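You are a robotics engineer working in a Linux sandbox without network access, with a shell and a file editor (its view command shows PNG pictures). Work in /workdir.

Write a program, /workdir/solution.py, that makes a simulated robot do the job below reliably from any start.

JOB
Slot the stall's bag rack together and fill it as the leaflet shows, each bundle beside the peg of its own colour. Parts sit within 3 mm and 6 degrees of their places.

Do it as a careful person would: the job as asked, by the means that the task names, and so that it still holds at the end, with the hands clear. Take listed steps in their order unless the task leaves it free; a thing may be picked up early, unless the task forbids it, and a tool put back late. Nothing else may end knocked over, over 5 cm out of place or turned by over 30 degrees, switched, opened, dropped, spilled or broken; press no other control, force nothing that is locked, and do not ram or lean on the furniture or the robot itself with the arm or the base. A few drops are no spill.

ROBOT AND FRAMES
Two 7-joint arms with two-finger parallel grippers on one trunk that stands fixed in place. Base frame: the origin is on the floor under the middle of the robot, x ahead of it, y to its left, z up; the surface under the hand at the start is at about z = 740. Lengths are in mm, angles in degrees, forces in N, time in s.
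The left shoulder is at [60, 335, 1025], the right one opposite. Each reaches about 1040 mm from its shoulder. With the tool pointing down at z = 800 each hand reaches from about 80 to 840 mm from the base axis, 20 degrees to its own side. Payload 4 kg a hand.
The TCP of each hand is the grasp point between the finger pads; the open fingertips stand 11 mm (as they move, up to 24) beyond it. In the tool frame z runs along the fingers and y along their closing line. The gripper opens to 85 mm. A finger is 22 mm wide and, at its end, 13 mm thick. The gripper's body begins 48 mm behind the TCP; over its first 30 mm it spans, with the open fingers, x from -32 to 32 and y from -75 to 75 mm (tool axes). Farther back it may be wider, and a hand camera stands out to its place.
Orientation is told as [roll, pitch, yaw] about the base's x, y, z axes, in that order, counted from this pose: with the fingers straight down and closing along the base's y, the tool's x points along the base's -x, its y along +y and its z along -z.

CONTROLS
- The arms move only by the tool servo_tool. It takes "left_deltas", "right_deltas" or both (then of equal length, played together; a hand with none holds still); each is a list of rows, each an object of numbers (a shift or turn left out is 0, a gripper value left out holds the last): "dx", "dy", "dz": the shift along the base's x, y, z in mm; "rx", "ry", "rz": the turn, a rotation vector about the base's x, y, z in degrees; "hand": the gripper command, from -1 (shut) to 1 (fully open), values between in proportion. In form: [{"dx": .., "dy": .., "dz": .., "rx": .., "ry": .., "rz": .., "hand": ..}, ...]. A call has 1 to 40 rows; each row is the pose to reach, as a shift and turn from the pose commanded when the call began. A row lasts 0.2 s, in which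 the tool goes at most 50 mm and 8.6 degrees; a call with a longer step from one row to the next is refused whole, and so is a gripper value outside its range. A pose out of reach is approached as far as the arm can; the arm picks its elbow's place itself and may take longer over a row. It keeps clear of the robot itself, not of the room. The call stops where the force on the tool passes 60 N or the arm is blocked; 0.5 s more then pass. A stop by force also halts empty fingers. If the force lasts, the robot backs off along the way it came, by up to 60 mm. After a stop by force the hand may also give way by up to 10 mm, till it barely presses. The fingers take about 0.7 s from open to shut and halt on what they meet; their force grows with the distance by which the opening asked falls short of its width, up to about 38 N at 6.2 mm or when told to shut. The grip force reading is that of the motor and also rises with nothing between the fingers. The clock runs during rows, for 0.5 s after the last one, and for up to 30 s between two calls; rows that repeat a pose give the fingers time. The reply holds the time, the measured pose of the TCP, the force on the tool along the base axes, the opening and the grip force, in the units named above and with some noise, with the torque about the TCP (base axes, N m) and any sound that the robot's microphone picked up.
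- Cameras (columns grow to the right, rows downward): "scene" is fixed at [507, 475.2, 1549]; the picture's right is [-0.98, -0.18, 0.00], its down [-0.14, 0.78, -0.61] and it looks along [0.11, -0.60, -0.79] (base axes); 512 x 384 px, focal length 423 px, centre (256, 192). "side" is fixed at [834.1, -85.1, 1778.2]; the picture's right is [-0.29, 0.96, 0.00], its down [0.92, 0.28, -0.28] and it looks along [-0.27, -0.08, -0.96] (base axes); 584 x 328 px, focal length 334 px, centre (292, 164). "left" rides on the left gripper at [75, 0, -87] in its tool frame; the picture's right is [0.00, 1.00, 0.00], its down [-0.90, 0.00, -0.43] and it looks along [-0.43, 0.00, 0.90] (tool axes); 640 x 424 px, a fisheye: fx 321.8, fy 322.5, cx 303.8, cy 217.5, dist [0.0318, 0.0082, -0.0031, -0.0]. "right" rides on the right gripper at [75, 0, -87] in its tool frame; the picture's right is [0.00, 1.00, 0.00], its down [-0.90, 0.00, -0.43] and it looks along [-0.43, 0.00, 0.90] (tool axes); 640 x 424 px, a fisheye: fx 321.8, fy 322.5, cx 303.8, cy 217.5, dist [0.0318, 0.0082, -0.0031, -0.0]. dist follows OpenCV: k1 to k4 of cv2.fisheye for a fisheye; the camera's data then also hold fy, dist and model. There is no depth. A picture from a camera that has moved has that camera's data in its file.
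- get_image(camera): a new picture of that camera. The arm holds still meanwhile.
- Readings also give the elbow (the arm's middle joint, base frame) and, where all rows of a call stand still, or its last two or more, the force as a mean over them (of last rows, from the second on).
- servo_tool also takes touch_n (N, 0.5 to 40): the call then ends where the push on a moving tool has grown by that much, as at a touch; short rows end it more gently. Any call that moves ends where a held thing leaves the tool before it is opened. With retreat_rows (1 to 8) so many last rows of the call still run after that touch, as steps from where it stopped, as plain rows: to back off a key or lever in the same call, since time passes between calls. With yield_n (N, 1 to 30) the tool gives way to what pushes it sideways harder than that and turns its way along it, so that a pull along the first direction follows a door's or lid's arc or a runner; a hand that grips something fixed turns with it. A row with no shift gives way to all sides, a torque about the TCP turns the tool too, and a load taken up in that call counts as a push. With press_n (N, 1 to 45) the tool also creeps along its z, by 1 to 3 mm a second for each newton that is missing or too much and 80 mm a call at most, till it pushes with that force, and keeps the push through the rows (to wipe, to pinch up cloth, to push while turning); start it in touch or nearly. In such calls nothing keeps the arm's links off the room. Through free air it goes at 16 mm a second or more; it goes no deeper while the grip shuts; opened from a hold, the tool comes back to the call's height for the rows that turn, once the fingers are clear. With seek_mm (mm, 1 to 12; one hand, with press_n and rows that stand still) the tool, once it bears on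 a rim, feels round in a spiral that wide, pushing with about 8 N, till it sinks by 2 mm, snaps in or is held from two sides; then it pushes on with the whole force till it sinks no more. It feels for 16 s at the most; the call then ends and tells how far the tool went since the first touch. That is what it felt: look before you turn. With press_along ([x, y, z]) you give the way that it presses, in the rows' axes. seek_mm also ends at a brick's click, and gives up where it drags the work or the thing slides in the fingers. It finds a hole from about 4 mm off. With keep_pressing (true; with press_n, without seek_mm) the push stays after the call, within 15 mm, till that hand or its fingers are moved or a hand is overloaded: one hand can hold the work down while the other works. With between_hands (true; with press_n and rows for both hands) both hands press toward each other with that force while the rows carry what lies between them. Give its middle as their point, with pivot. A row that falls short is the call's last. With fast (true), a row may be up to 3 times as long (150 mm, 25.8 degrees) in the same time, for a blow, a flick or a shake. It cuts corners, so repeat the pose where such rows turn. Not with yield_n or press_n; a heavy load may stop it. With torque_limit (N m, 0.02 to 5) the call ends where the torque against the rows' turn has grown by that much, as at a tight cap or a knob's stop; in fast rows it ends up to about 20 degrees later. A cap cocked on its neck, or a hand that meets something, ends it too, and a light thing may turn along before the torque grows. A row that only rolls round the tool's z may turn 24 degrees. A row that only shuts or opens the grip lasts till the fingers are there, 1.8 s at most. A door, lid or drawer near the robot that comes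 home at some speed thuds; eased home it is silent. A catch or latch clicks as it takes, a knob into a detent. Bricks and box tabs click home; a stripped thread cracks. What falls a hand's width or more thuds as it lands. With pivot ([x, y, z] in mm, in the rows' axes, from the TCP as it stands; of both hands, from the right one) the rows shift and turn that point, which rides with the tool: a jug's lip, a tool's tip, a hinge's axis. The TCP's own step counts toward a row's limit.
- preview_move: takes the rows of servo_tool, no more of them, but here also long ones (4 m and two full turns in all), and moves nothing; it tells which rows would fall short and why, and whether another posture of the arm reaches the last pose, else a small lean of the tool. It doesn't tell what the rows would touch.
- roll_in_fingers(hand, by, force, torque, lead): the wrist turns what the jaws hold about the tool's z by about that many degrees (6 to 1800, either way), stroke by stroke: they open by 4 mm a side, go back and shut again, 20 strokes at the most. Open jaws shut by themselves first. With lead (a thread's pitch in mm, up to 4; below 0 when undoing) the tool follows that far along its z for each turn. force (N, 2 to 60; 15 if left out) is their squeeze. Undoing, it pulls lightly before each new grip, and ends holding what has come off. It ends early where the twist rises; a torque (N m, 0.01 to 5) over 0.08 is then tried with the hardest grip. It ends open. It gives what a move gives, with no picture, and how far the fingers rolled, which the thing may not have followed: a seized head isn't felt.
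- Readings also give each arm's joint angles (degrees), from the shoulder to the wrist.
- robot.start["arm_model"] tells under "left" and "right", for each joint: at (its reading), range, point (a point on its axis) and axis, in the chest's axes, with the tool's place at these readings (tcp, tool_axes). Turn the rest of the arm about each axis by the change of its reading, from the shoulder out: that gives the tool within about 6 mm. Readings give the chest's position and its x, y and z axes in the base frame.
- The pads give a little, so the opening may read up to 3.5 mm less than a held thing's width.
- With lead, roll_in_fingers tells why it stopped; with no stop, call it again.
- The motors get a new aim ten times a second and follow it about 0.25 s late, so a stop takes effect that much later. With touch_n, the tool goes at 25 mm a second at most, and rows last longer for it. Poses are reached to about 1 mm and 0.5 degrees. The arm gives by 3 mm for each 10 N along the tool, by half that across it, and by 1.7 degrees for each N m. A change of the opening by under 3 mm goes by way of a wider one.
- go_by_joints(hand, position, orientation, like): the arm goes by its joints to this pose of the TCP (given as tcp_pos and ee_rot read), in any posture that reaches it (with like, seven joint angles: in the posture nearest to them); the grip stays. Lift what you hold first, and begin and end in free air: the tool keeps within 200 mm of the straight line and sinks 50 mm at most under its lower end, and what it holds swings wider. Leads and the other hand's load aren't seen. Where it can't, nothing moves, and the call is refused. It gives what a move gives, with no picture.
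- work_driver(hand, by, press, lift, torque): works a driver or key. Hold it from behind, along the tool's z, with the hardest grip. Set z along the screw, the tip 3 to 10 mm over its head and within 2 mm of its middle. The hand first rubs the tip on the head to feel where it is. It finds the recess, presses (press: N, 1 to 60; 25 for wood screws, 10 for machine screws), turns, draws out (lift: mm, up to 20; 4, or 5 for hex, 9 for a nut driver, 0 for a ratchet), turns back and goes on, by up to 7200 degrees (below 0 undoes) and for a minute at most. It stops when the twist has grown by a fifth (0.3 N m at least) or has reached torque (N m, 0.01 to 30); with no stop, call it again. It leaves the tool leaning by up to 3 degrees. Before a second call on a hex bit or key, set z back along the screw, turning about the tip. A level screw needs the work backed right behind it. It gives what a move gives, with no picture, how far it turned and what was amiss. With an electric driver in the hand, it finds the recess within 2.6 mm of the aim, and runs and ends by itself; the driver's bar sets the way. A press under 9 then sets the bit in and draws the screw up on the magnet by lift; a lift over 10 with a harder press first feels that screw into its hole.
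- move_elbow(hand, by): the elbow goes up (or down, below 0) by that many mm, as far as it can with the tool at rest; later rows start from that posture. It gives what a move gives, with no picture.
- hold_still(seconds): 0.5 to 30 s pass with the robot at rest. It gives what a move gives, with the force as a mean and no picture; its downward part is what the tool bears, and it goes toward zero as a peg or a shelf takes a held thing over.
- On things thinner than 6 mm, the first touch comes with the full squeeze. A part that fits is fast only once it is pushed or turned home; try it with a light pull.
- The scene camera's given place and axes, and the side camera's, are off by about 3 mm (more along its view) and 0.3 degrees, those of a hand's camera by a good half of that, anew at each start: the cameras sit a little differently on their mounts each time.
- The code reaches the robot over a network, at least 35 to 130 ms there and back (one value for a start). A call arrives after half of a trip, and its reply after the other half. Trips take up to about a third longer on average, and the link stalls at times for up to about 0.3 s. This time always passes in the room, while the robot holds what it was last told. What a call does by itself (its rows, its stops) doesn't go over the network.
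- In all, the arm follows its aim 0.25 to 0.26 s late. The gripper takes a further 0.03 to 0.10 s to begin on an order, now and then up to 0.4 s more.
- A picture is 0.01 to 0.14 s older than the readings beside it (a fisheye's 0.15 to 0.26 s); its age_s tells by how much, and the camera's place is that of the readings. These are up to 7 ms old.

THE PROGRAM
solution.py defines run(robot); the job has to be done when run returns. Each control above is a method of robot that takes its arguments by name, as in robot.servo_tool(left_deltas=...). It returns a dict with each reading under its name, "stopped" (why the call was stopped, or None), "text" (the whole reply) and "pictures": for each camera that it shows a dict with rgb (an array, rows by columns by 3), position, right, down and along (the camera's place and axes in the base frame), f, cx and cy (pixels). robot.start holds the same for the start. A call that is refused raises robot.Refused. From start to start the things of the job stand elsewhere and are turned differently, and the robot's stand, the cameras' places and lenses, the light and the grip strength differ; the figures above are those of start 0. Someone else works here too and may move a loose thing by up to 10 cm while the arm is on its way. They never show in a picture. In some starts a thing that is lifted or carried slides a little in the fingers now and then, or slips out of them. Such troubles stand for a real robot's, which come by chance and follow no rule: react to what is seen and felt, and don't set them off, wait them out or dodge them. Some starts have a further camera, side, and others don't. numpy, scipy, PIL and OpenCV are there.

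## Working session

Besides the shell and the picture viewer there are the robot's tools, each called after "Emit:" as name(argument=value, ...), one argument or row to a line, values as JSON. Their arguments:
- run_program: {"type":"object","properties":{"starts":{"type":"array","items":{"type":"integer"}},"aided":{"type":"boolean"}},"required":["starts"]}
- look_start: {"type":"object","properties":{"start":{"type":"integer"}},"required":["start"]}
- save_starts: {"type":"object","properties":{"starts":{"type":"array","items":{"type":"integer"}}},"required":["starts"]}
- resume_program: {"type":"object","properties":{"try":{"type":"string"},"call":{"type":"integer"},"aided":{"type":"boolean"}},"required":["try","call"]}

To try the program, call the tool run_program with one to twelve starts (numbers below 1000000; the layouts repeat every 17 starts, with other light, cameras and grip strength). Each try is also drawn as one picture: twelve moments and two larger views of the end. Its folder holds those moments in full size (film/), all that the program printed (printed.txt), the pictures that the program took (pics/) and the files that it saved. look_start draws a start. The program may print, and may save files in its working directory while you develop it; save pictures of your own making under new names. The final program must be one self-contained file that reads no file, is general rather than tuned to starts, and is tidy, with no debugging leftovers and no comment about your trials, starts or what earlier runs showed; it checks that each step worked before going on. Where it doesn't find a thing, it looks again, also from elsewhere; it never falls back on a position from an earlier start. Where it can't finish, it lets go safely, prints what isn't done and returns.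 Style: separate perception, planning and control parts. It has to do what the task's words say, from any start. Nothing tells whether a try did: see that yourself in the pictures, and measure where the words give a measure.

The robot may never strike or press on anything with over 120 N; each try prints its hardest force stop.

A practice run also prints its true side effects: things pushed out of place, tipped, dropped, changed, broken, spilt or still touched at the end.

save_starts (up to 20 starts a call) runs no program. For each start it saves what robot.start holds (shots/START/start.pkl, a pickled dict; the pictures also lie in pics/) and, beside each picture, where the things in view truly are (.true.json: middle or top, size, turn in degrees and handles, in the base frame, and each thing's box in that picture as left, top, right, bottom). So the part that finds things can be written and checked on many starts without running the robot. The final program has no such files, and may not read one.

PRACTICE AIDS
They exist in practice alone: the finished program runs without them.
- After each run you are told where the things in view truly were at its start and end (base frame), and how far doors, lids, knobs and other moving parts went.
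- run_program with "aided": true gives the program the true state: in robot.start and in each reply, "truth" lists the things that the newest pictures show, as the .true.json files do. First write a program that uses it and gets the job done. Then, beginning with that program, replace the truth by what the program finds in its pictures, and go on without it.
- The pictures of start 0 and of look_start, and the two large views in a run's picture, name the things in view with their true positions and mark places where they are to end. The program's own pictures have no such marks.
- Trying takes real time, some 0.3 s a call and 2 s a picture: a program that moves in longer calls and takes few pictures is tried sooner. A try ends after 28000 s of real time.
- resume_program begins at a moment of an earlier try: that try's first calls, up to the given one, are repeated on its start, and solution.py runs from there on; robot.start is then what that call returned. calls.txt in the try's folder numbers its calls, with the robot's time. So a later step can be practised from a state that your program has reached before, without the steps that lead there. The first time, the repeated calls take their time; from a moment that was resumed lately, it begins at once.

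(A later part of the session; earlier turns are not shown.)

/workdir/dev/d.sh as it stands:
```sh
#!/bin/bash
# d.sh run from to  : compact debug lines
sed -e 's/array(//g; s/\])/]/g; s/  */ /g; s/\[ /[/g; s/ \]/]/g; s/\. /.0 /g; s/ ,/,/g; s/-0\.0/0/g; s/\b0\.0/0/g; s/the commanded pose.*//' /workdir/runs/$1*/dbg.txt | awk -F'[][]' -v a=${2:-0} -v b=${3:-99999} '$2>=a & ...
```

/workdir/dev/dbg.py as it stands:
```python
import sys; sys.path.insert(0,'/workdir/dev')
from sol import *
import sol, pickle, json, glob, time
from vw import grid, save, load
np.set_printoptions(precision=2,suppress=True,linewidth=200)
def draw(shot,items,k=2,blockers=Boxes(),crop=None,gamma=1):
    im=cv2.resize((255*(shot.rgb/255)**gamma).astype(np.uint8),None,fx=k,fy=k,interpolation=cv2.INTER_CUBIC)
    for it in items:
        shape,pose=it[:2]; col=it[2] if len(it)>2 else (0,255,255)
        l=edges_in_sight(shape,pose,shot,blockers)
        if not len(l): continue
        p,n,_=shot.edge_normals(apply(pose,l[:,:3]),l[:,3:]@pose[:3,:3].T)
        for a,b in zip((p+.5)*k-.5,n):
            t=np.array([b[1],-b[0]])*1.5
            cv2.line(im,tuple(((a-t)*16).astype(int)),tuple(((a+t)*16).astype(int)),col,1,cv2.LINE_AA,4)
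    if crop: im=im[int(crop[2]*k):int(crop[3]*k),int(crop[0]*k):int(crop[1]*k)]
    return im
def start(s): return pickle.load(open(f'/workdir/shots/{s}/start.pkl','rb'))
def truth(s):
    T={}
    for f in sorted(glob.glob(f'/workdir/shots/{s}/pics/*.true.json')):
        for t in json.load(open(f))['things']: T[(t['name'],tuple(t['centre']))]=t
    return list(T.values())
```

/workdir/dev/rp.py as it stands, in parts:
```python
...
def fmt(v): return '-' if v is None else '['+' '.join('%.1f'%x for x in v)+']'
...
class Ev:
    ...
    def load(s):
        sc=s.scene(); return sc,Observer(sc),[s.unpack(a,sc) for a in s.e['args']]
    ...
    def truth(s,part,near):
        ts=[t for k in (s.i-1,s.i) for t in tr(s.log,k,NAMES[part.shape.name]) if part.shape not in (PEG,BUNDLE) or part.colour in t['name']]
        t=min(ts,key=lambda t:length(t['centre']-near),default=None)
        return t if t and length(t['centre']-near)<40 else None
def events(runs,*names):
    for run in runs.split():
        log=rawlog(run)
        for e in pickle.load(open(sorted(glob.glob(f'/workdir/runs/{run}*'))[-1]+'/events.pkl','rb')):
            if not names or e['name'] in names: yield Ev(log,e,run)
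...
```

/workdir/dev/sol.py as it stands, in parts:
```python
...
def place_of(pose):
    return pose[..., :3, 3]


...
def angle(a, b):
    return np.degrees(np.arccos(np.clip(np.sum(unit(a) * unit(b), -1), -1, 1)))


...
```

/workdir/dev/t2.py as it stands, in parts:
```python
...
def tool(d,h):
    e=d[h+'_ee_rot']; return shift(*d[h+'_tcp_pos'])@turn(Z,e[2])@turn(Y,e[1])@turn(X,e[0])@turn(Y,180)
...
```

```bash
cd /workdir/dev; W=190 ./d.sh 024_start150 | awk '/MOVE post/{f=1} f' | sed -n '150,330p' | grep -v 'confirm\|band\|register' | head -130; cat pv.py; cat rp.py
```

```text
[742] missing [] ['table', 'rack', 'leaflet', 'bar', 'stand']
[742] MOVE post right pick ('rack', [60.0, 132.0, 56.0], (0, np.float64(0))) pad [1.0 0 42.] [0.6 0 -0.8] 3 t 1767.8
[748] width 15.9
[756] in hand post 122 (0.85, [0.2, 0.6, -0.]) (0.85, [0.2, 0.9, 0.]) 
[756] change [-0.3 0.8 1.5 0 0 0.2]
[759] in hand post 104 (0.86, [-0.1, 0.1, -0.]) (0.86, [-0.1, 0.2, -0.1]) 
[759] change [0.4 -0.1 0 -0.1 0 0.]
[761] servo right [-8.3 0.4 -9.7 -0.1 0 0.3] [-0.9 0.1 0.4] stopped in row 10 (right hand): the force on the tool changed by as much as was asked; the
[761] short 0.8 [-0.4 0.2 0.8]
[763] in hand post 83 (0.82, [0, -0.6, -0.]) (0.82, [0.1, -0.8, -0.3]) 
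[763] home True [0.5 0.1 -0.2 0.2 0 -0.]
[764] servo right [-9.4 -0.3 -11.7 0 0 0.] [-0.1 -0.3 0.7] stopped in row 5 (right hand): the force on the tool changed by as much as was asked; the 
[768] verify post 0.77 109 [0.1 0.1 -0.3 0 -0.1 -0.4]
[768] MOVE sign left pick ('rack', [0, 132.0, 123.0], (0, np.float64(0))) pad [-20.0 0 9.] [0 0 -1.] 0 t 1829.3
[776] width 4.0
[785] in hand sign 161 (0.85, [-1.0, 2.0, -0.1]) (0.84, [-1.1, 2.6, -0.5]) 
[785] change [-1.0 -0.1 0.8 0.1 0.1 0.2]
[788] in hand sign 160 (0.88, [-0.2, 0.3, -0.1]) (0.89, [-0.2, 0.4, -0.4]) 
[788] change [0.2 -0.3 0 0 0.1 -0.2]
[790] servo left [0.5 1.4 -39.0 -0.1 -0.1 -0.1] [0.9 -0.3 0.1] stopped in row 9 (left hand): the force on the tool changed by as much as was asked; the c
[790] short 27.0 [1.5 0.2 27.]
[791] sought 26.1 [0.8 3.9 26.1]
[792] servo left [0.9 -0.3 5.1 0.5 -0.1 -0.5] [0.5 -0.5 -0.5] 
[795] in hand sign 161 (0.44, [0, -0.4, 0.1]) (0.83, [0.2, -3.6, 3.1]) SLID
[795] change [0.8 0.4 -3.0 -0.1 -3.1 0.3]
[798] in hand sign 159 (0.84, [0, -0.1, 0.1]) (0.86, [0, -0.2, 0.2]) 
[798] change [0.2 -0.6 0 -0.1 -0.1 -0.]
[800] servo left [-1.0 1.2 -37.8 0.2 0.3 -0.1] [-0.6 0.3 0.7] stopped in row 9 (left hand): the force on the tool changed by as much as was asked; the c
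[800] short 25.8 [1.1 0.8 25.8]
[801] sought 23.1 [-2.3 -1.0 23.1]
[801] short 23.1 [-2.3 -1.0 23.1]
[802] sought 23.8 [-0.6 1.1 23.8]
[803] servo left [1.3 -0.9 6.9 0 -0.3 -0.7] [-0.2 -0.3 0.2] 
[806] in hand sign 159 (0.45, [0, 0, 0.1]) (0.77, [-0.4, -0.5, 2.8]) SLID
[806] change [1.3 0.6 2.1 -0.1 -2.8 -0.2]
[809] in hand sign 157 (0.82, [-0.4, 0.3, -0.]) (0.82, [-0.4, 0.3, -0.]) 
[809] change [0.5 -0.4 -0.2 0 0 -0.1]
[812] in hand sign 154 (0.83, [0.4, 0.2, 0.]) (0.86, [0.7, 0.2, 0.2]) 
[812] change [-0.3 0.3 -0.2 0 0 -0.]
[814] servo left [-4.2 0.6 -39.0 0.2 0.3 -0.3] [0.2 1.0 1.] stopped in row 9 (left hand): the force on the tool changed by as much as was asked; the c
[814] short 27.2 [0.5 -0.4 27.2]
[815] sought 25.4 [-0.4 0.1 25.4]
[816] servo left [1.1 -1.6 5.8 -0.1 -0.4 -1.4] [-0.3 0 -0.2] 
[819] in hand sign 157 (0.8, [-0.2, -0.8, 0.5]) (0.78, [0.3, -0.7, 1.4]) 
[819] change [-0.8 0 -1.7 0.1 -0.5 -0.]
[822] in hand sign 156 (0.81, [0, 0.2, 0.3]) (0.84, [-0.1, 0.2, 0.7]) 
[822] change [0.7 0.3 0.8 0.1 -0.3 -0.1]
[824] servo left [-5.7 1.1 -36.1 -0.1 -0.2 -0.1] [-0.9 -0.1 0.7] stopped in row 9 (left hand): the force on the tool changed by as much as was asked; the c
[824] short 24.5 [1.0 -1.7 24.5]
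[825] sought 22.9 [-2.5 -0.9 22.9]
[826] servo left [3.5 -1.0 3.5 0.6 -0.3 -0.9] [0.3 -0.4 0.4] 
[826] Setback: the sign does not go in
[829] examine sign 0 (0.77, 155, [-0.2, -0.5, -3.4, -0.2, 1.8, -0.2])
[829] way round [30.7 -2.9]
[829] MOVE sign left ('stand', [0, -140.0, 41.0], (0, np.float64(0))) pad [-20.0 0 13.] [0.1 0 -1.] 0 t 2017.6
[835] in hand sign 168 (0.79, [0.9, 1.8, 0.2]) (0.86, [1.1, 2.3, 0.7]) 
[835] change [0.9 -0.2 1.3 -0.2 -0.2 -0.1]
[838] in hand sign 169 (0.84, [0.4, 0.4, 0.2]) (0.84, [0.5, 0.5, 0.4]) 
[838] change [-0.1 0.1 -0.5 0 -0.2 0.1]
[840] servo left [-1.4 0.7 -11.4 0.1 0 -0.1] [-0.6 0.2 0.4] stopped in row 11 (left hand): the force on the tool changed by as much as was asked; the 
[840] short -0.5 [-0.6 -0.4 -0.5]
[842] in hand sign 157 (0.8, [0.1, 0.4, 0.1]) (0.8, [0.1, 0.7, 0.5]) 
[842] home True [0 0 0.1 -0.1 0.1 0.1]
[843] servo left [-2.3 0 -14.8 -0.1 0 0.] [-1.0 0.3 1.1] stopped in row 4 (left hand): the force on the tool changed by as much as was asked; the c
[847] verify sign 0.63 241 [0.3 -1.3 -0.1 -0.9 0.6 -0.3]
[872] missing [] ['table', 'rack', 'leaflet', 'bar', 'stand']
[872] MOVE sign left pick ('rack', [0, 132.0, 123.0], (0, np.float64(0))) pad [20.0 0 9.] [0 0 -1.] 2 t 2101.5
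[880] width 3.8
[887] in hand sign 164 (0.86, [0.7, 2.0, 0.2]) (0.85, [0.9, 2.1, 0.3]) 
[887] change [2.0 0.4 0.9 -0.1 -0.2 0.1]
[890] in hand sign 162 (0.83, [0.2, 0.3, 0.1]) (0.84, [0.4, 0.3, 0.1]) 
[890] change [-0.5 0.3 0.1 0.1 -0.1 0.]
[892] servo left [-0.1 -0.5 -39.1 0.3 -0.2 -0.2] [0 -1.0 0.6] stopped in row 10 (left hand): the force on the tool changed by as much as was asked; the 
[892] short 27.1 [0.6 -0.1 27.1]
[893] servo left [2.3 3.3 3.0 -0.1 0.3 0.6] [1.4 0.3 7.3] 
[893] sought 24.1 [-2.7 -2.4 24.1]
[893] short 24.1 [-2.7 -2.4 24.1]
[894] sought 23.6 [-1.5 0 23.6]
[895] servo left [-0.9 1.5 6.3 -0.4 0.5 -0.7] [0.2 -0.2 -0.8] 
[898] in hand sign 163 (0.53, [0.1, -0.5, -0.]) (0.82, [-0.1, -0.5, -3.6]) SLID
[898] change [-0.6 -0.4 0.4 0.1 3.6 0.1]
[901] in hand sign 165 (0.84, [0.3, -0.1, 0.1]) (0.84, [0.4, -0.1, 0.2]) 
[901] change [-1.1 0.3 0.7 0.1 -0.1 0.1]
[903] servo left [3.3 -0.7 -39.4 -0.3 -0.3 -0.2] [0 -0.2 0.6] stopped in row 10 (left hand): the force on the tool changed by as much as was asked; the 
[903] short 27.5 [0.6 -1.1 27.5]
[904] sought 25.7 [0.1 0.5 25.7]
[905] servo left [-2.6 1.9 5.2 0.1 -0.1 -1.] [-0.5 0.3 -0.2] 
[908] in hand sign 166 (0.59, [-0.1, 0, -0.3]) (0.84, [-0.1, 0.1, -1.8]) SLID
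[908] change [-0.5 -0.8 0.5 0 1.8 -0.2]
[911] in hand sign 164 (0.84, [0.1, -0.7, -0.2]) (0.84, [0.1, -0.7, -0.2]) 
[911] change [0.1 0.6 -0.2 0.1 0.2 -0.1]
[914] in hand sign 163 (0.82, [0, 0.3, 0.]) (0.82, [0, 0.3, -0.]) 
[914] change [-0.4 -0.4 0 0.1 0 -0.1]
[916] servo left [3.0 -0.7 -37.4 0.5 -0.2 -0.4] [-1.4 -0.6 0.7] stopped in row 9 (left hand): the force on the tool changed by as much as was asked; the c
[916] short 25.5 [0.6 0.4 25.5]
[917] sought 24.8 [2.7 -1.3 24.8]
[918] servo left [-1.6 1.2 5.8 -0.5 0.3 -0.] [-0.6 0.4 -0.4] 
[921] in hand sign 163 (0.55, [-0.2, -0.2, -0.2]) (0.85, [-0.2, -0.5, -2.1]) SLID
[921] change [-0.7 0.3 -0.4 0 2.1 -0.]
[924] in hand sign 163 (0.85, [0., -0., 0.]) (0.85, [-0., -0., 0.]) 
[924] change [0.5 0.2 0.1 0 0 0.]
[927] in hand sign 163 (0.82, [0, 0.4, 0.1]) (0.82, [-0.1, 0.5, 0.1]) 
[927] change [-0.2 0.1 0.2 0.1 -0.1 -0.]
[929] servo left [5.0 -1.6 -38.1 0 0 0.1] [-0.5 -0.1 1.] stopped in row 10 (left hand): the force on the tool changed by as much as was asked; the 
[929] short 26.4 [1.4 -0.2 26.4]
[930] sought 23.9 [-1.4 -2.2 23.9]
[930] short 23.9 [-1.4 -2.2 23.9]
[931] sought 24.2 [-1.4 -0.7 24.2]
[932] servo left [-3.0 0.4 4.9 -0.4 0.2 -1.] [0.6 0.5 -0.2] 
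[932] Setback: the sign does not go in
[935] examine sign 0 (0.67, 164, [0.7, 0.4, -6.7, 0.3, -3.9, -0.2])
[935] way round [33.4 -5.3]
[935] MOVE sign left ('stand', [0, -140.0, 41.0], (0, np.float64(0))) pad [21.0 0 10.] [-0.2 0 -1.] 0 t 2305.7
[940] in hand sign 154 (0.83, [1.1, 2.8, -0.]) (0.82, [1.3, 3.1, -0.1]) 
[940] change [-0.1 1.6 2.3 -0.1 0 0.]
[943] in hand sign 152 (0.86, [0.1, 0.7, -0.1]) (0.85, [0.2, 0.8, -0.2]) 
[943] change [0.2 0.5 -0.1 0 0.1 -0.]
[945] servo left [2.7 -0.5 -11.8 0.4 0.1 -0.] [-0.7 -0.5 1.6] stopped in row 11 (left hand): the force on the tool changed by as much as was asked; the 
[945] short 0.1 [0.5 -0.3 0.1]
[947] in hand sign 143 (0.8, [0, 1.8, 0.1]) (0.79, [-0.1, 2.1, 0.2]) 
[947] home True [0.6 0.5 1.0 -0.4 0.3 0.2]
[948] servo left [2.6 -0.4 -14.8 0 0 0.] [-0.8 -0.5 0.8] stopped in row 5 (left hand): the force on the tool changed by as much as was asked; the c
[952] verify sign 0.74 225 [0.8 -1.9 -1.6 -0.8 0.2 0.3]
import sys; sys.path.insert(0,'/workdir/dev')
from rp import *
log=rawlog(sys.argv[1]); ids=eval(sys.argv[2])
ims=[]
for i in ids:
    if log[i][0]=='get_image': 
        im=pic(log,i)['rgb'].copy(); cv2.putText(im,str(i),(5,20),0,.7,(255,255,0),2); ims.append(im)
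if len(ims)%2: ims.append(0*ims[0])
rows=[np.hstack(ims[k:k+2]) for k in range(0,len(ims),2)]
cv2.imwrite('/workdir/v/a.png',np.vstack(rows[:3])[...,::-1])
if len(rows)>3: cv2.imwrite('/workdir/v/b.png',np.vstack(rows[3:6])[...,::-1])
from dbg import *
def loadlog(run):
    f=sorted(glob.glob(f'/workdir/runs/{run}*/log.pkl'))[-1] if not run.startswith('/') else run
    log=pickle.load(open(f,'rb'))
    for _,_,rep in log:
        for p in (rep.get('pictures') or {}).values(): p['rgb']=cv2.imdecode(p['rgb'],1)
    return log
class End(Exception): pass
class Replay:
    class Refused(Exception): pass
    def __init__(s,log,stop=None,strict=True): s.log=log; s.start=log[0][2]; s.i=0; s.stop=stop or len(log)-1; s.strict=strict
    def __getattr__(s,name):
        def call(**kw):
            if s.i>=s.stop: raise End
            s.i+=1; n,k,rep=s.log[s.i]
            if n!=name or set(k)!=set(kw) or (name=='get_image' and k!=kw): raise End(f'diverged at {s.i}: {n} {list(k)} vs {name} {list(kw)}')
            return rep
        return call
def replay(run,stop=None,quiet=True):
    """job state just before call stop+1"""
    import builtins
    r=Replay(loadlog(run),stop); job=Job(r)
    sol.print=(lambda *a,**k:None) if quiet else (lambda *a,**k:builtins.print('[%d]'%r.i,*a))
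    try: job.do()
    except End as e:
        if e.args: print(e)
    except Setback as e: print('Setback',e)
    sol.print=builtins.print
    return job,r
def calls(run,stop=None):
    """replay and collect every match_part call: (index, part, pose, shots, slack, blockers, span, match, kind, truth)"""
    import builtins,inspect
    r=Replay(loadlog(run),stop); job=Job(r); out=[]; orig=Observer.match_part
    def mp(self,part,pose,shots,slack,blockers,span=0.0):
        m=orig(self,part,pose,shots,slack,blockers,span)
        tr=[t for k in (r.i-1,r.i) for t in (r.log[k][2].get('truth') or [])] if r.log[r.i-1][0]=='get_image' else r.log[r.i][2].get('truth')
        out.append(dict(i=r.i,part=copy.copy(part),pose=pose,shots=shots,slack=slack,blockers=blockers,span=span,match=m,kind=inspect.stack()[1].function,truth=tr,look=self.scene.lookalikes(part) if part.shape is PEG else None,hands={h.side:h.pose for h in (job.left,job.right)},rack=self.scene.frames['rack']))
        return m
    Observer.match_part=mp; sol.print=lambda *a,**k:None
    try: job.do()
    except (End,Setback) as e: print('end',r.i,e)
    Observer.match_part=orig; sol.print=builtins.print
    for c in out:
        c['shape']=c['part'].shape.name; c['colour']=c['part'].colour; del c['part']
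    return out
SHAPES={s.name:s for s in (SIDE,WALL,SIGN,POST,BUNDLE,PEG)}
def show(c,poses=None,half=110,k=2,gamma=.8):
    ims=[]; shp=SHAPES[c['shape']]
    poses=poses or [c['match'].pose if c['match'] else c['pose']]
    for sh in c['shots']:
        u,v=sh.project(place_of(poses[0]))[0]; H,W=sh.rgb.shape[:2]; u=np.clip(u,half,W-half); v=np.clip(v,half,H-half)
        im=draw(sh,[(shp,p,col) for p,col in zip(poses,((0,255,255),(255,0,255)))],k=k,blockers=c['blockers'],crop=(u-half,u+half,v-half,v+half),gamma=gamma)
        im=cv2.resize(im,(int(2*half*k),)*2); cv2.putText(im,f"{c['i']} {c['kind']}",(5,18),0,.6,(255,255,0),2); ims.append(im)
    return ims
NAMES={'side':'slotted side','wall':'cross wall','sign':'stall sign','post':'sign post','peg':'marker peg','bundle':'bag bundle'}
def dataset(*runs):
    for run in runs:
        for c in pickle.load(open(f'/tmp/set_{run}.pkl','rb')):
            c['run']=run; c['get']=lambda c=c:[Shot(s['pic'],s['boxes'],s['pose']) for s in c['shots']]
            ts=[t for t in c['truth'] or [] if NAMES[c['shape']] in t['name'] and (c['shape'] not in('peg','bundle') or c['colour'] in t['name'])]
            c['t']=min(ts,key=lambda t:length(t['centre']-place_of(c['pose'])),default=None)
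            yield c
def terr(c,pose):
    t=c['t']
    if t is None or pose is None: return None
    ctr=apply(pose,[0,0,-7]) if c['shape']=='peg' else place_of(pose)
    return np.r_[(ctr-t['centre'])@pose[:3,:3],angle(pose[:3,2],Z)-t['tilt']]
def fmt(v): return '-' if v is None else '['+' '.join('%.1f'%x for x in v)+']'
def pose_of(rep,s):
    roll,pitch,yaw=rep[f'{s}_ee_rot']; return shift(*rep[f'{s}_tcp_pos'])@turn(Z,yaw)@turn(Y,pitch)@turn(X,roll)@DOWN
def rawlog(run):
    out=[]
    for name in sorted(glob.glob(sorted(glob.glob(f'/workdir/runs/{run}*'))[-1]+'/log*.pkl')):
        f=open(name,'rb')
        try:
            while True: out.append(pickle.load(f))
        except Exception: pass
    return out
def pic(log,i):
    p=dict(list(log[i][2]['pictures'].values())[0]); p['rgb']=cv2.imdecode(p['rgb'],1); return p
def tr(log,i,name=''): return [t for t in log[i][2].get('truth') or [] if name in t['name']]
class Ev:
    def __init__(s,log,e,run): s.log,s.e,s.i,s.name,s.run=log,e,e['i'],e['name'],run
    def unpack(s,v,scene):
        k=v[0]
        if k=='shot':
            p=dict(s.log[v[1][0]][2]['pictures'][v[1][1]]); p['rgb']=cv2.imdecode(p['rgb'],1)
            sh=Shot(p,Boxes(v[3],v[4]),v[2]); sh._i=v[1]; return sh
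        if k=='part': return scene.parts[v[1]]
        if k=='boxes': return Boxes(v[1],v[2])
        if k=='place': return Place(**{a:b for a,b in v[1].items() if a!='snug'})
        if k=='match': return Match(**v[1])
        if k=='shape': return SHAPES[v[1]]
        if k=='list': return [s.unpack(x,scene) for x in v[1]]
        return v[1]
    def scene(s,which='scene'):
        sc=Scene(); d=s.e[which]; sc.frames=dict(d['frames'])
        for p,(a,b,h) in zip(sc.parts,d['parts']): p.place=s.unpack(a,sc); p.seat=p.place if b[0]=='place' else None; p.held=h
        for p,l in zip(sc.parts,d.get('last',())): p.last=l
        return sc
    def load(s):
        sc=s.scene(); return sc,Observer(sc),[s.unpack(a,sc) for a in s.e['args']]
    def part(s):
        return next((Scene().parts[a[1]] for a in s.e['args'] if a[0]=='part'),None)
    def truth(s,part,near):
        ts=[t for k in (s.i-1,s.i) for t in tr(s.log,k,NAMES[part.shape.name]) if part.shape not in (PEG,BUNDLE) or part.colour in t['name']]
        t=min(ts,key=lambda t:length(t['centre']-near),default=None)
        return t if t and length(t['centre']-near)<40 else None
def events(runs,*names):
    for run in runs.split():
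        log=rawlog(run)
        for e in pickle.load(open(sorted(glob.glob(f'/workdir/runs/{run}*'))[-1]+'/events.pkl','rb')):
            if not names or e['name'] in names: yield Ev(log,e,run)
R10='010_start5 010_start0 010_start13 010_start2 010_start3 010_start12'
```

```bash
cd /workdir; cat src/20_shapes.py
```

```text
# ======================================================================================================
# The kit and the gripper
# ======================================================================================================

def segment(a, b, spacing=8.0):
    """Samples along a straight edge: rows of a point and the edge's direction."""
    a, b = np.asarray(a, float), np.asarray(b, float)
    count = max(2, int(round(length(b - a) / spacing)))
    inset = min(0.35, 2.0 / length(b - a))
    along = np.linspace(inset, 1 - inset, count)[:, None]
    return np.hstack([a + along * (b - a), np.tile(unit(b - a), (count, 1))])


def loop(corners, spacing=8.0):
    return np.vstack([segment(a, b, spacing) for a, b in zip(corners, np.roll(corners, -1, 0))])


def rectangle(x0, x1, y0, y1, z, spacing=8.0):
    return loop([(x0, y0, z), (x1, y0, z), (x1, y1, z), (x0, y1, z)], spacing)


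def circle(x, y, z, radius, count=10):
    a = np.arange(count) * 2 * np.pi / count
    return np.c_[x + radius * np.cos(a), y + radius * np.sin(a), z + 0 * a, -np.sin(a), np.cos(a), 0 * a]


def prism(outline, thickness, spacing=8.0):
    """The edges of an outline in the x-z plane that is extruded along y."""
    half = thickness / 2
    faces = [loop([(x, y, z) for x, z in outline], spacing) for y in (-half, half)]
    return np.vstack(faces + [segment((x, -half, z), (x, half, z), 1.5 + thickness / 12) for x, z in outline])


def notched(width, height, slots=(), slot_width=6.4, depth=0.0):
    """A plate's outline with slots cut from its top edge (depth > 0) or its bottom edge (depth < 0)."""
    w, h = width / 2, height / 2 * (-1 if depth < 0 else 1)
    outline = [(w, h), (w, -h), (-w, -h), (-w, h)]
    for x in slots:
        x0, x1 = x - slot_width / 2, x + slot_width / 2
        outline += [(x0, h), (x0, h - depth), (x1, h - depth), (x1, h)]
    return outline


class Shape:
    """A thing's model: the boxes that it fills and the edges that it shows."""

    def __init__(self, name, boxes, lines):
        self.name, self.boxes, self.lines = name, boxes, lines
        corners = boxes.corners()
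        self.size = corners.max(0) - corners.min(0)
        self.flips = [np.eye(4), turn(X, 180)]        # the ways round in which it fills the same box

    def edges(self, eye):
        """The edge samples that the thing itself leaves in sight of an eye, given in its own frame."""
        return self.lines[~self.boxes.grown(-0.4).hide(eye, self.lines[:, :3])]


def assembly(members):
    """Shapes, each given with its pose, as one shape."""
    lines = [np.c_[apply(pose, shape.lines[:, :3]), shape.lines[:, 3:] @ pose[:3, :3].T] for shape, pose in members]
    return Shape('assembly', sum((shape.boxes.at(pose) for shape, pose in members), Boxes()), np.vstack(lines))


class PegShape(Shape):
    """A round head on a stem; the origin is the middle of the head and the stem points along -z."""
    RADIUS, HALF, STEM_RADIUS, TIP = 9.5, 10.0, 4.0, -24.0

    def __init__(self):
        boxes = Boxes.spanning((-8.5, 8.5, -8.5, 8.5, -self.HALF, self.HALF), (-4, 4, -4, 4, self.TIP, -self.HALF))
        super().__init__('peg', boxes, np.zeros((0, 6)))
        self.size = np.array([19.0, 19.0, 34.0])

    def edges(self, eye):
        head = self.outline(eye, self.RADIUS, -self.HALF, self.HALF, 1.0)
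        stem = self.outline(eye, self.STEM_RADIUS, self.TIP, -self.HALF, 0.5)
        ray = eye - stem[:, :3]
        sight = stem[:, None, :3] + np.linspace(1, 30, 20)[:, None] * unit(ray)[:, None]
        hidden = ((length(sight[..., :2]) < self.RADIUS + 0.5) & (abs(sight[..., 2]) < self.HALF)).any(1)
        return np.vstack([head, stem[~hidden & (stem[:, 2] < -self.HALF - 1)]])

    @staticmethod
    def outline(eye, radius, low, high, bevel):
        toward = np.arctan2(eye[1], eye[0])
        spread = np.arccos(min(1.0, radius / max(length(eye[:2]), 1e-6)))
        rows = []
        for z, outward in ((low, -1), (high, 1)):
            rim = circle(0, 0, z - outward * bevel * 0.4, radius - bevel * 0.4, int(radius * 3))
            facing = rim[:, :2] @ eye[:2] > radius ** 2
            rows.append(rim[facing != ((eye[2] - z) * outward > 0)])
        if spread > 0.3:
            for a in (toward - spread, toward + spread):
                x, y = radius * np.cos(a), radius * np.sin(a)
                rows.append(segment((x, y, low), (x, y, high), 3.0))
        return np.vstack(rows)


def plate(name, width, thickness, height, **slots):
    boxes = Boxes([np.eye(4)], [(width / 2, thickness / 2, height / 2)])
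    return Shape(name, boxes, prism(notched(width, height, **slots), thickness))


COLOURS = ('red', 'green', 'purple', 'orange')        # from the sign's end to the front, as on the leaflet
# Paints, by hue, least saturation and how far brightness makes up for saturation (see tones_of).
PAINTS = {'red': (10, 0.45, 0), 'green': (-147, 0.3, 0), 'purple': (68, 0.33, 0), 'orange': (-54, 0.54, 0.7),
          'teal': (172, 0.22, 0), 'wood': (-52, 0.13, 0)}
WALL_Y = (96.0, 48.0, 0.0, -48.0, -96.0)
BAY_Y = (72.0, 24.0, -24.0, -72.0)
GROOVE_X, PEG_X, POST_X, POST_Y = 88.5, 122.0, 60.0, 132.0
BASE_HEIGHT, BAR_HEIGHT, SOCKET_DEPTH = 22.0, 20.0, 14.0
POST_SLOT, SIGN_NOTCH, BAND = 26.0, 12.0, 13.0
TABLE, STAND_FLOOR = 740.0, 6.0
WORKSPACE = (180, 980, -700, 560)
BAR_HOLES = (-130.0, -78.0, -26.0, 26.0)
BAR_POSTS = (78.0, 130.0)
STAND_SLOTS = np.arange(-140.0, 141.0, 40.0)

SIDE = plate('side', 228, 6, 68, slots=WALL_Y[::-1], slot_width=7.0, depth=27.0)
WALL = plate('wall', 208, 6, 64, slots=(-GROOVE_X, GROOVE_X), depth=-27.0)
SIGN = plate('sign', 200, 4, 70, slots=(-POST_X, POST_X), slot_width=16.4, depth=-SIGN_NOTCH)
SIGN.lines = np.vstack([SIGN.lines] + [                                # its printed panels
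    loop([(-94.5, y, -19.6), (94.5, y, -19.6), (94.5, y, 29.5), (-94.5, y, 29.5)], 12.0) for y in (-2, 2)])
POST = plate('post', 16, 16, 140, slots=(0,), slot_width=4.4, depth=POST_SLOT)
POST.lines = POST.lines[:, [1, 0, 2, 4, 3, 5]]                         # its slot runs along x, as the sign does
POST.flips = [flip @ turn(Z, degrees) for flip in POST.flips for degrees in (0, 90)]
BUNDLE = plate('bundle', 163, 34, 103)
BUNDLE.lines = np.vstack([BUNDLE.lines] + [                            # its band
    segment((x, y, z), end, spacing) for x in (-BAND, BAND) for y, z in ((-17, 51.5), (17, -51.5))
    for end, spacing in (((x, -y, z), 3.0), ((x, y, -z), 10.0))])
PEG = PegShape()

# The rack's frame lies on the base's top face, midway between the grooves: x toward the pegs, y toward the sign.
BASE_OUTLINE = (-107.75, 138.25, -126.0, 152.0)
BASE = Shape('base', Boxes.spanning((*BASE_OUTLINE, -BASE_HEIGHT, 0)), np.vstack(
    [rectangle(*BASE_OUTLINE, 0, 16.0)]
    + [rectangle(x - 3.2, x + 3.2, -114.2, 114.2, 0, 10.0) for x in (-GROOVE_X, GROOVE_X)]
    + [rectangle(x - 8.2, x + 8.2, POST_Y - 8.2, POST_Y + 8.2, 0, 4.0) for x in (-POST_X, POST_X)]
    + [circle(PEG_X, y, 0, 4.2) for y in BAY_Y]))
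# The bar in which the pegs and posts are kept; its frame lies on its top face with x toward the posts.
BAR = Shape('bar', Boxes.spanning((-154, 154, -20, 20, -BAR_HEIGHT, 0)), np.vstack(
    [rectangle(-154, 154, -20, 20, z, 14.0) for z in (0, -BAR_HEIGHT)] + [circle(x, 0, 0, 4.2) for x in BAR_HOLES]
    + [segment((x, -18, z), (x, 18, z), 2.5) for x in (-154, 154) for z in (0, -BAR_HEIGHT)]))

# The plates' stand; its frame lies on the table, with x along the plates.
STAND_COMBS = ((-48, -28), (28, 48))
STAND = Shape('stand', Boxes.spanning((-79.5, 79.5, -157.5, 157.5, 0, STAND_FLOOR),
                                      *((*comb, -157.5, 157.5, STAND_FLOOR, 22) for comb in STAND_COMBS)), np.vstack(
    [rectangle(-79.5, 79.5, -157.5, 157.5, STAND_FLOOR, 12.0)]
    + [rectangle(*comb, y + 4, y + 36, 22) for comb in STAND_COMBS for y in STAND_SLOTS[:-1]]))
# The leaflet's board; its frame lies midway on its foot, with z up the board and x out of its back.
LEAFLET = Shape('leaflet', Boxes.spanning((0, 4, -210, 210, 0, 300)),
                loop([(0, -210, 0), (0, 210, 0), (0, 210, 300), (0, -210, 300)], 14.0))
LEAFLET_LEAN = 30.0

# The table; its frame lies on its near edge, with x across the top.
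TOP = Shape('table', Boxes.spanning((0, 1500, -1500, 1500, -TABLE, 0)), segment((0, -450, 0), (0, 450, 0), 10.0))

# The edges of the open finger pads in the tool frame, by which a hand's camera is located on its mount.
PADS = Shape('pads', Boxes.spanning((0, 1, 0, 1, -301, -300)), np.vstack([
    segment(np.multiply(a, (1, side, 1)), np.multiply(b, (1, side, 1)), spacing)
    for side in (-1, 1) for a, b, spacing in (
        ((11, 42.9, -24), (11, 42.9, 8), 3), ((11, 49.6, -24), (11, 49.6, 8), 3),
        ((11, 42.9, 10.2), (11, 49.6, 10.2), 1.2), ((11, 42.9, -26.7), (11, 49.6, -26.7), 1.2),
        ((9, 42.6, 10.2), (-8, 42.6, 10.2), 2), ((-10.1, 42.6, -22), (-10.1, 42.6, 6), 3))]))
CAMERA_MOUNT = shift(75, 0, -87) @ turn(Y, -25.5) @ turn(Z, 90)
FINGER = 13.0                                         # a finger's thickness
PAD_DEPTH = 14.0                                      # how far beyond the TCP the pads bear on a held part
DOWN = turn(Y, 180)                                   # the tool's axes with the fingers straight down


def finger_reach(width):
    """How far the fingertips stand beyond the TCP at an opening."""
    return float(np.interp(width, (0, 20, 35, 47, 65, 85), (24.0, 23.6, 22.5, 21.0, 17.3, 11.0)))


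def sliding_freedoms(grip):
    """Which of a held part's six freedoms the pads leave open, given its pose in the tool frame."""
    closing = abs(grip[1, :3]) > 0.7
    return np.r_[~closing, closing]


def gripper_boxes(width, back=0.0):
    """The hand at an opening, in the tool frame, with the room that it takes to draw back along its fingers."""
    y, tip = width / 2, finger_reach(width)
    pairs = [(-11, 11, y, y + FINGER, tip - 45, tip),                  # finger
             (-13, 13, y + 3, y + 32, tip - 57, tip - 43),             # its lever
             (-13, 13, y + 25, y + 35, tip - 57, tip - 27),            # the lever's heel
             (-19.5, 19.5, min(y + 3, 6), y + 17, -60, tip - 45),      # inner link
             (-15, 15, 57, 75, -95, -36),                              # outer link
             (-30, 30, 20, 40, -100, -62),                             # the palm's flank
             (-26, 26, 38, 45, -130, -95)]
    mirrored = [(x0, x1, -y1, -y0, z0, z1) for x0, x1, y0, y1, z0, z1 in pairs]
    spans = [*pairs, *mirrored,
             (-30, 30, -24, 24, -100, -49),                            # palm
             (-15, 15, -57, 57, -95, -72),
             (-38, 38, -38, 38, -310, -100),                           # wrist
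             (-54, -29, -17, 17, -122, -82),
             (38, 99, -16, 16, -128, -90),                             # camera
             (63, 90, -16, 16, -90, -83),
             (35, 82, -46, 46, -180, -128)]
    return Boxes.spanning(*(np.array(spans) - (0, 0, 0, 0, back, 0)))
```

```bash
cd /workdir/dev; export OMP_NUM_THREADS=1; cat > /tmp/a1.py <<'E'
import sys; sys.path.insert(0,'/workdir/dev')
from rp import *
for ev in events('024_start150','in_hand','examine'):
    if not 540<ev.i<770: continue
    sc,ob,args=ev.load(); part,tool,grip,shots=args
    t=ev.truth(part,place_of(tool@grip))
    if t is None: print(ev.i,'none'); continue
    res=ev.e.get('result')
    print(ev.i,ev.name,'prior err',fmt((place_of(tool@grip)-t['centre'])),'tilt',round(t['tilt'],1),'turn',t.get('turn'),'prior tilt',round(angle((tool@grip)[:3,2],Z),1), len(shots))
print(ev.e.keys())
E
python3 /tmp/a1.py; python3 pv.py 024_start150 "[553,554,643,644,685,686]"; grep -n "def way_round" -B22 -A22 /workdir/src/3*.py
```

```text
554 in_hand prior err [3.3 0.9 11.2] tilt 1 turn None prior tilt 0.1 2
557 in_hand prior err [2.6 0.5 10.6] tilt 1 turn None prior tilt 0.1 2
565 in_hand prior err [3.7 -1.5 10.1] tilt 1 turn None prior tilt 0.4 2
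572 in_hand prior err [2.6 -0.3 11.6] tilt 1 turn None prior tilt 0.2 2
575 in_hand prior err [2.4 -0.4 11.0] tilt 1 turn None prior tilt 0.1 2
582 in_hand prior err [3.0 -1.3 9.1] tilt 2 turn None prior tilt 0.6 2
585 in_hand prior err [2.5 -0.2 8.7] tilt 1 turn None prior tilt 0.1 2
592 examine prior err [2.3 -0.3 9.0] tilt 1 turn None prior tilt 1.1 2
597 in_hand prior err [-1.9 -0.8 -1.9] tilt 1 turn None prior tilt 0.2 2
600 in_hand prior err [2.9 -1.1 -0.7] tilt 0 turn None prior tilt 0.1 2
604 in_hand prior err [3.2 0.2 -0.8] tilt 0 turn None prior tilt 0.1 2
644 in_hand prior err [2.5 0.9 10.7] tilt 1 turn None prior tilt 0.1 2
647 in_hand prior err [-2.6 1.1 2.3] tilt 1 turn None prior tilt 0.1 2
650 in_hand prior err [-3.8 0.3 1.8] tilt 1 turn None prior tilt 0.1 2
658 in_hand prior err [-4.1 0.3 2.7] tilt 1 turn None prior tilt 0.1 2
665 in_hand prior err [-3.5 0.2 -1.3] tilt 1 turn None prior tilt 0.2 2
668 in_hand prior err [-4.1 0.0 -0.9] tilt 0 turn None prior tilt 0.1 2
675 in_hand prior err [-3.9 0.2 -0.5] tilt 1 turn None prior tilt 0.2 2
678 in_hand prior err [-4.2 0.6 -0.8] tilt 0 turn None prior tilt 0.3 2
686 examine prior err [-3.0 -0.6 1.8] tilt 0 turn None prior tilt 0.1 2
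693 in_hand prior err [0.0 1.7 1.3] tilt 91 turn None prior tilt 89.1 2
705 in_hand prior err [0.2 -0.3 2.3] tilt 180 turn None prior tilt 0.1 2
708 in_hand prior err [1.3 0.8 -0.1] tilt 180 turn None prior tilt 0.1 2
713 in_hand prior err [0.8 -0.1 0.8] tilt 180 turn None prior tilt 1.1 2
756 in_hand prior err [-0.5 0.8 -1.5] tilt 0 turn None prior tilt 0.1 2
759 in_hand prior err [-1.0 0.5 -1.1] tilt 0 turn None prior tilt 0.1 2
763 in_hand prior err [-1.3 0.1 -0.2] tilt 0 turn None prior tilt 0.2 2
dict_keys(['i', 'name', 'args', 'kw', 'scene', 'after'])
/workdir/src/37_fallen.py-115-    return found
/workdir/src/37_fallen.py-116-
/workdir/src/37_fallen.py-117-
/workdir/src/37_fallen.py-118-def ways_round(shape, pose, shots, blockers):
/workdir/src/37_fallen.py-119-    """Fits of a part that about fills the box at a pose, one for each way round."""
/workdir/src/37_fallen.py-120-    spans = np.where(np.r_[shape.size, 0, 0, 0] > 40, 6.0, 0.0)
/workdir/src/37_fallen.py-121-    return [fit(shape, sweep(shape, pose @ flip, shots, spans, np.full(6, 1.5), blockers), shots, np.full(6, 3.0), blockers)
/workdir/src/37_fallen.py-122-            for flip in shape.flips]
/workdir/src/37_fallen.py-123-
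/workdir/src/37_fallen.py-124-
/workdir/src/37_fallen.py-125-def slot_evidence(shape, pose, shots, blockers):
/workdir/src/37_fallen.py-126-    """How far the pictures speak for those of a part's edges that tell which way round it is."""
/workdir/src/37_fallen.py-127-    total = 0.0
/workdir/src/37_fallen.py-128-    for shot in shots:
/workdir/src/37_fallen.py-129-        lines = edges_in_sight(shape, pose, shot, blockers)
/workdir/src/37_fallen.py-130-        lines = lines[(abs(lines[:, :3]) > shape.size / 2 - 0.01).sum(1) < 2]
/workdir/src/37_fallen.py-131-        if len(lines):
/workdir/src/37_fallen.py-132-            pixels, normals, _ = shot.edge_normals(apply(pose, lines[:, :3]), lines[:, 3:] @ pose[:3, :3].T)
/workdir/src/37_fallen.py-133-            total += np.sum(shot.nearest_edges(pixels, normals, 1.5)[1] - 0.3)
/workdir/src/37_fallen.py-134-    return total
/workdir/src/37_fallen.py-135-
/workdir/src/37_fallen.py-136-
/workdir/src/37_fallen.py:137:def way_round(shape, pose, shots, blockers, trust):
/workdir/src/37_fallen.py-138-    """The flip of a part's pose that its slots speak for; leaving the pose as it is has a head start."""
/workdir/src/37_fallen.py-139-    scores = [slot_evidence(shape, pose @ flip, shots, blockers) for flip in shape.flips]
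/workdir/src/37_fallen.py-140-    print('   way round', np.round(scores, 1))  # DBG
/workdir/src/37_fallen.py-141-    scores[0] += trust
/workdir/src/37_fallen.py-142-    return shape.flips[np.argmax(scores)]
/workdir/src/37_fallen.py-143-
/workdir/src/37_fallen.py-144-
/workdir/src/37_fallen.py-145-def find_in_any_pose(shape, colour, shots, known, near, least):
/workdir/src/37_fallen.py-146-    """A plate, post or bundle however it lies, from the edges that the known things leave unexplained."""
/workdir/src/37_fallen.py-147-    def merit(match):
/workdir/src/37_fallen.py-148-        lines = [edges_in_sight(shape, match.pose, view.shot, Boxes()) for view in views]
/workdir/src/37_fallen.py-149-        return match.support ** 2 * sum(view.evidence(apply(match.pose, seen[:, :3]), seen[:, 3:] @ match.pose[:3, :3].T).sum()
/workdir/src/37_fallen.py-150-                                        for view, seen in zip(views, lines) if len(seen))
/workdir/src/37_fallen.py-151-
/workdir/src/37_fallen.py-152-    def fits_in(pose):
/workdir/src/37_fallen.py-153-        return known.boxes.grown(-1.5).distances(apply(pose, core) + Z).min() > 0
/workdir/src/37_fallen.py-154-
/workdir/src/37_fallen.py-155-    views = [FreshEdges(shot, known) for shot in shots]
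/workdir/src/37_fallen.py-156-    lengthwise = turn(Y, 90) if shape is POST else np.eye(4)
/workdir/src/37_fallen.py-157-    halves = abs(lengthwise[:3, :3]) @ shape.size / 2
/workdir/src/37_fallen.py-158-    lines = lines_in_space(views, colour, shape.size.max(), known.boxes, near)
/workdir/src/37_fallen.py-159-    found = [entry for a, b in lines for entry in boxes_on_line(views, halves, a, b, lines)]
```

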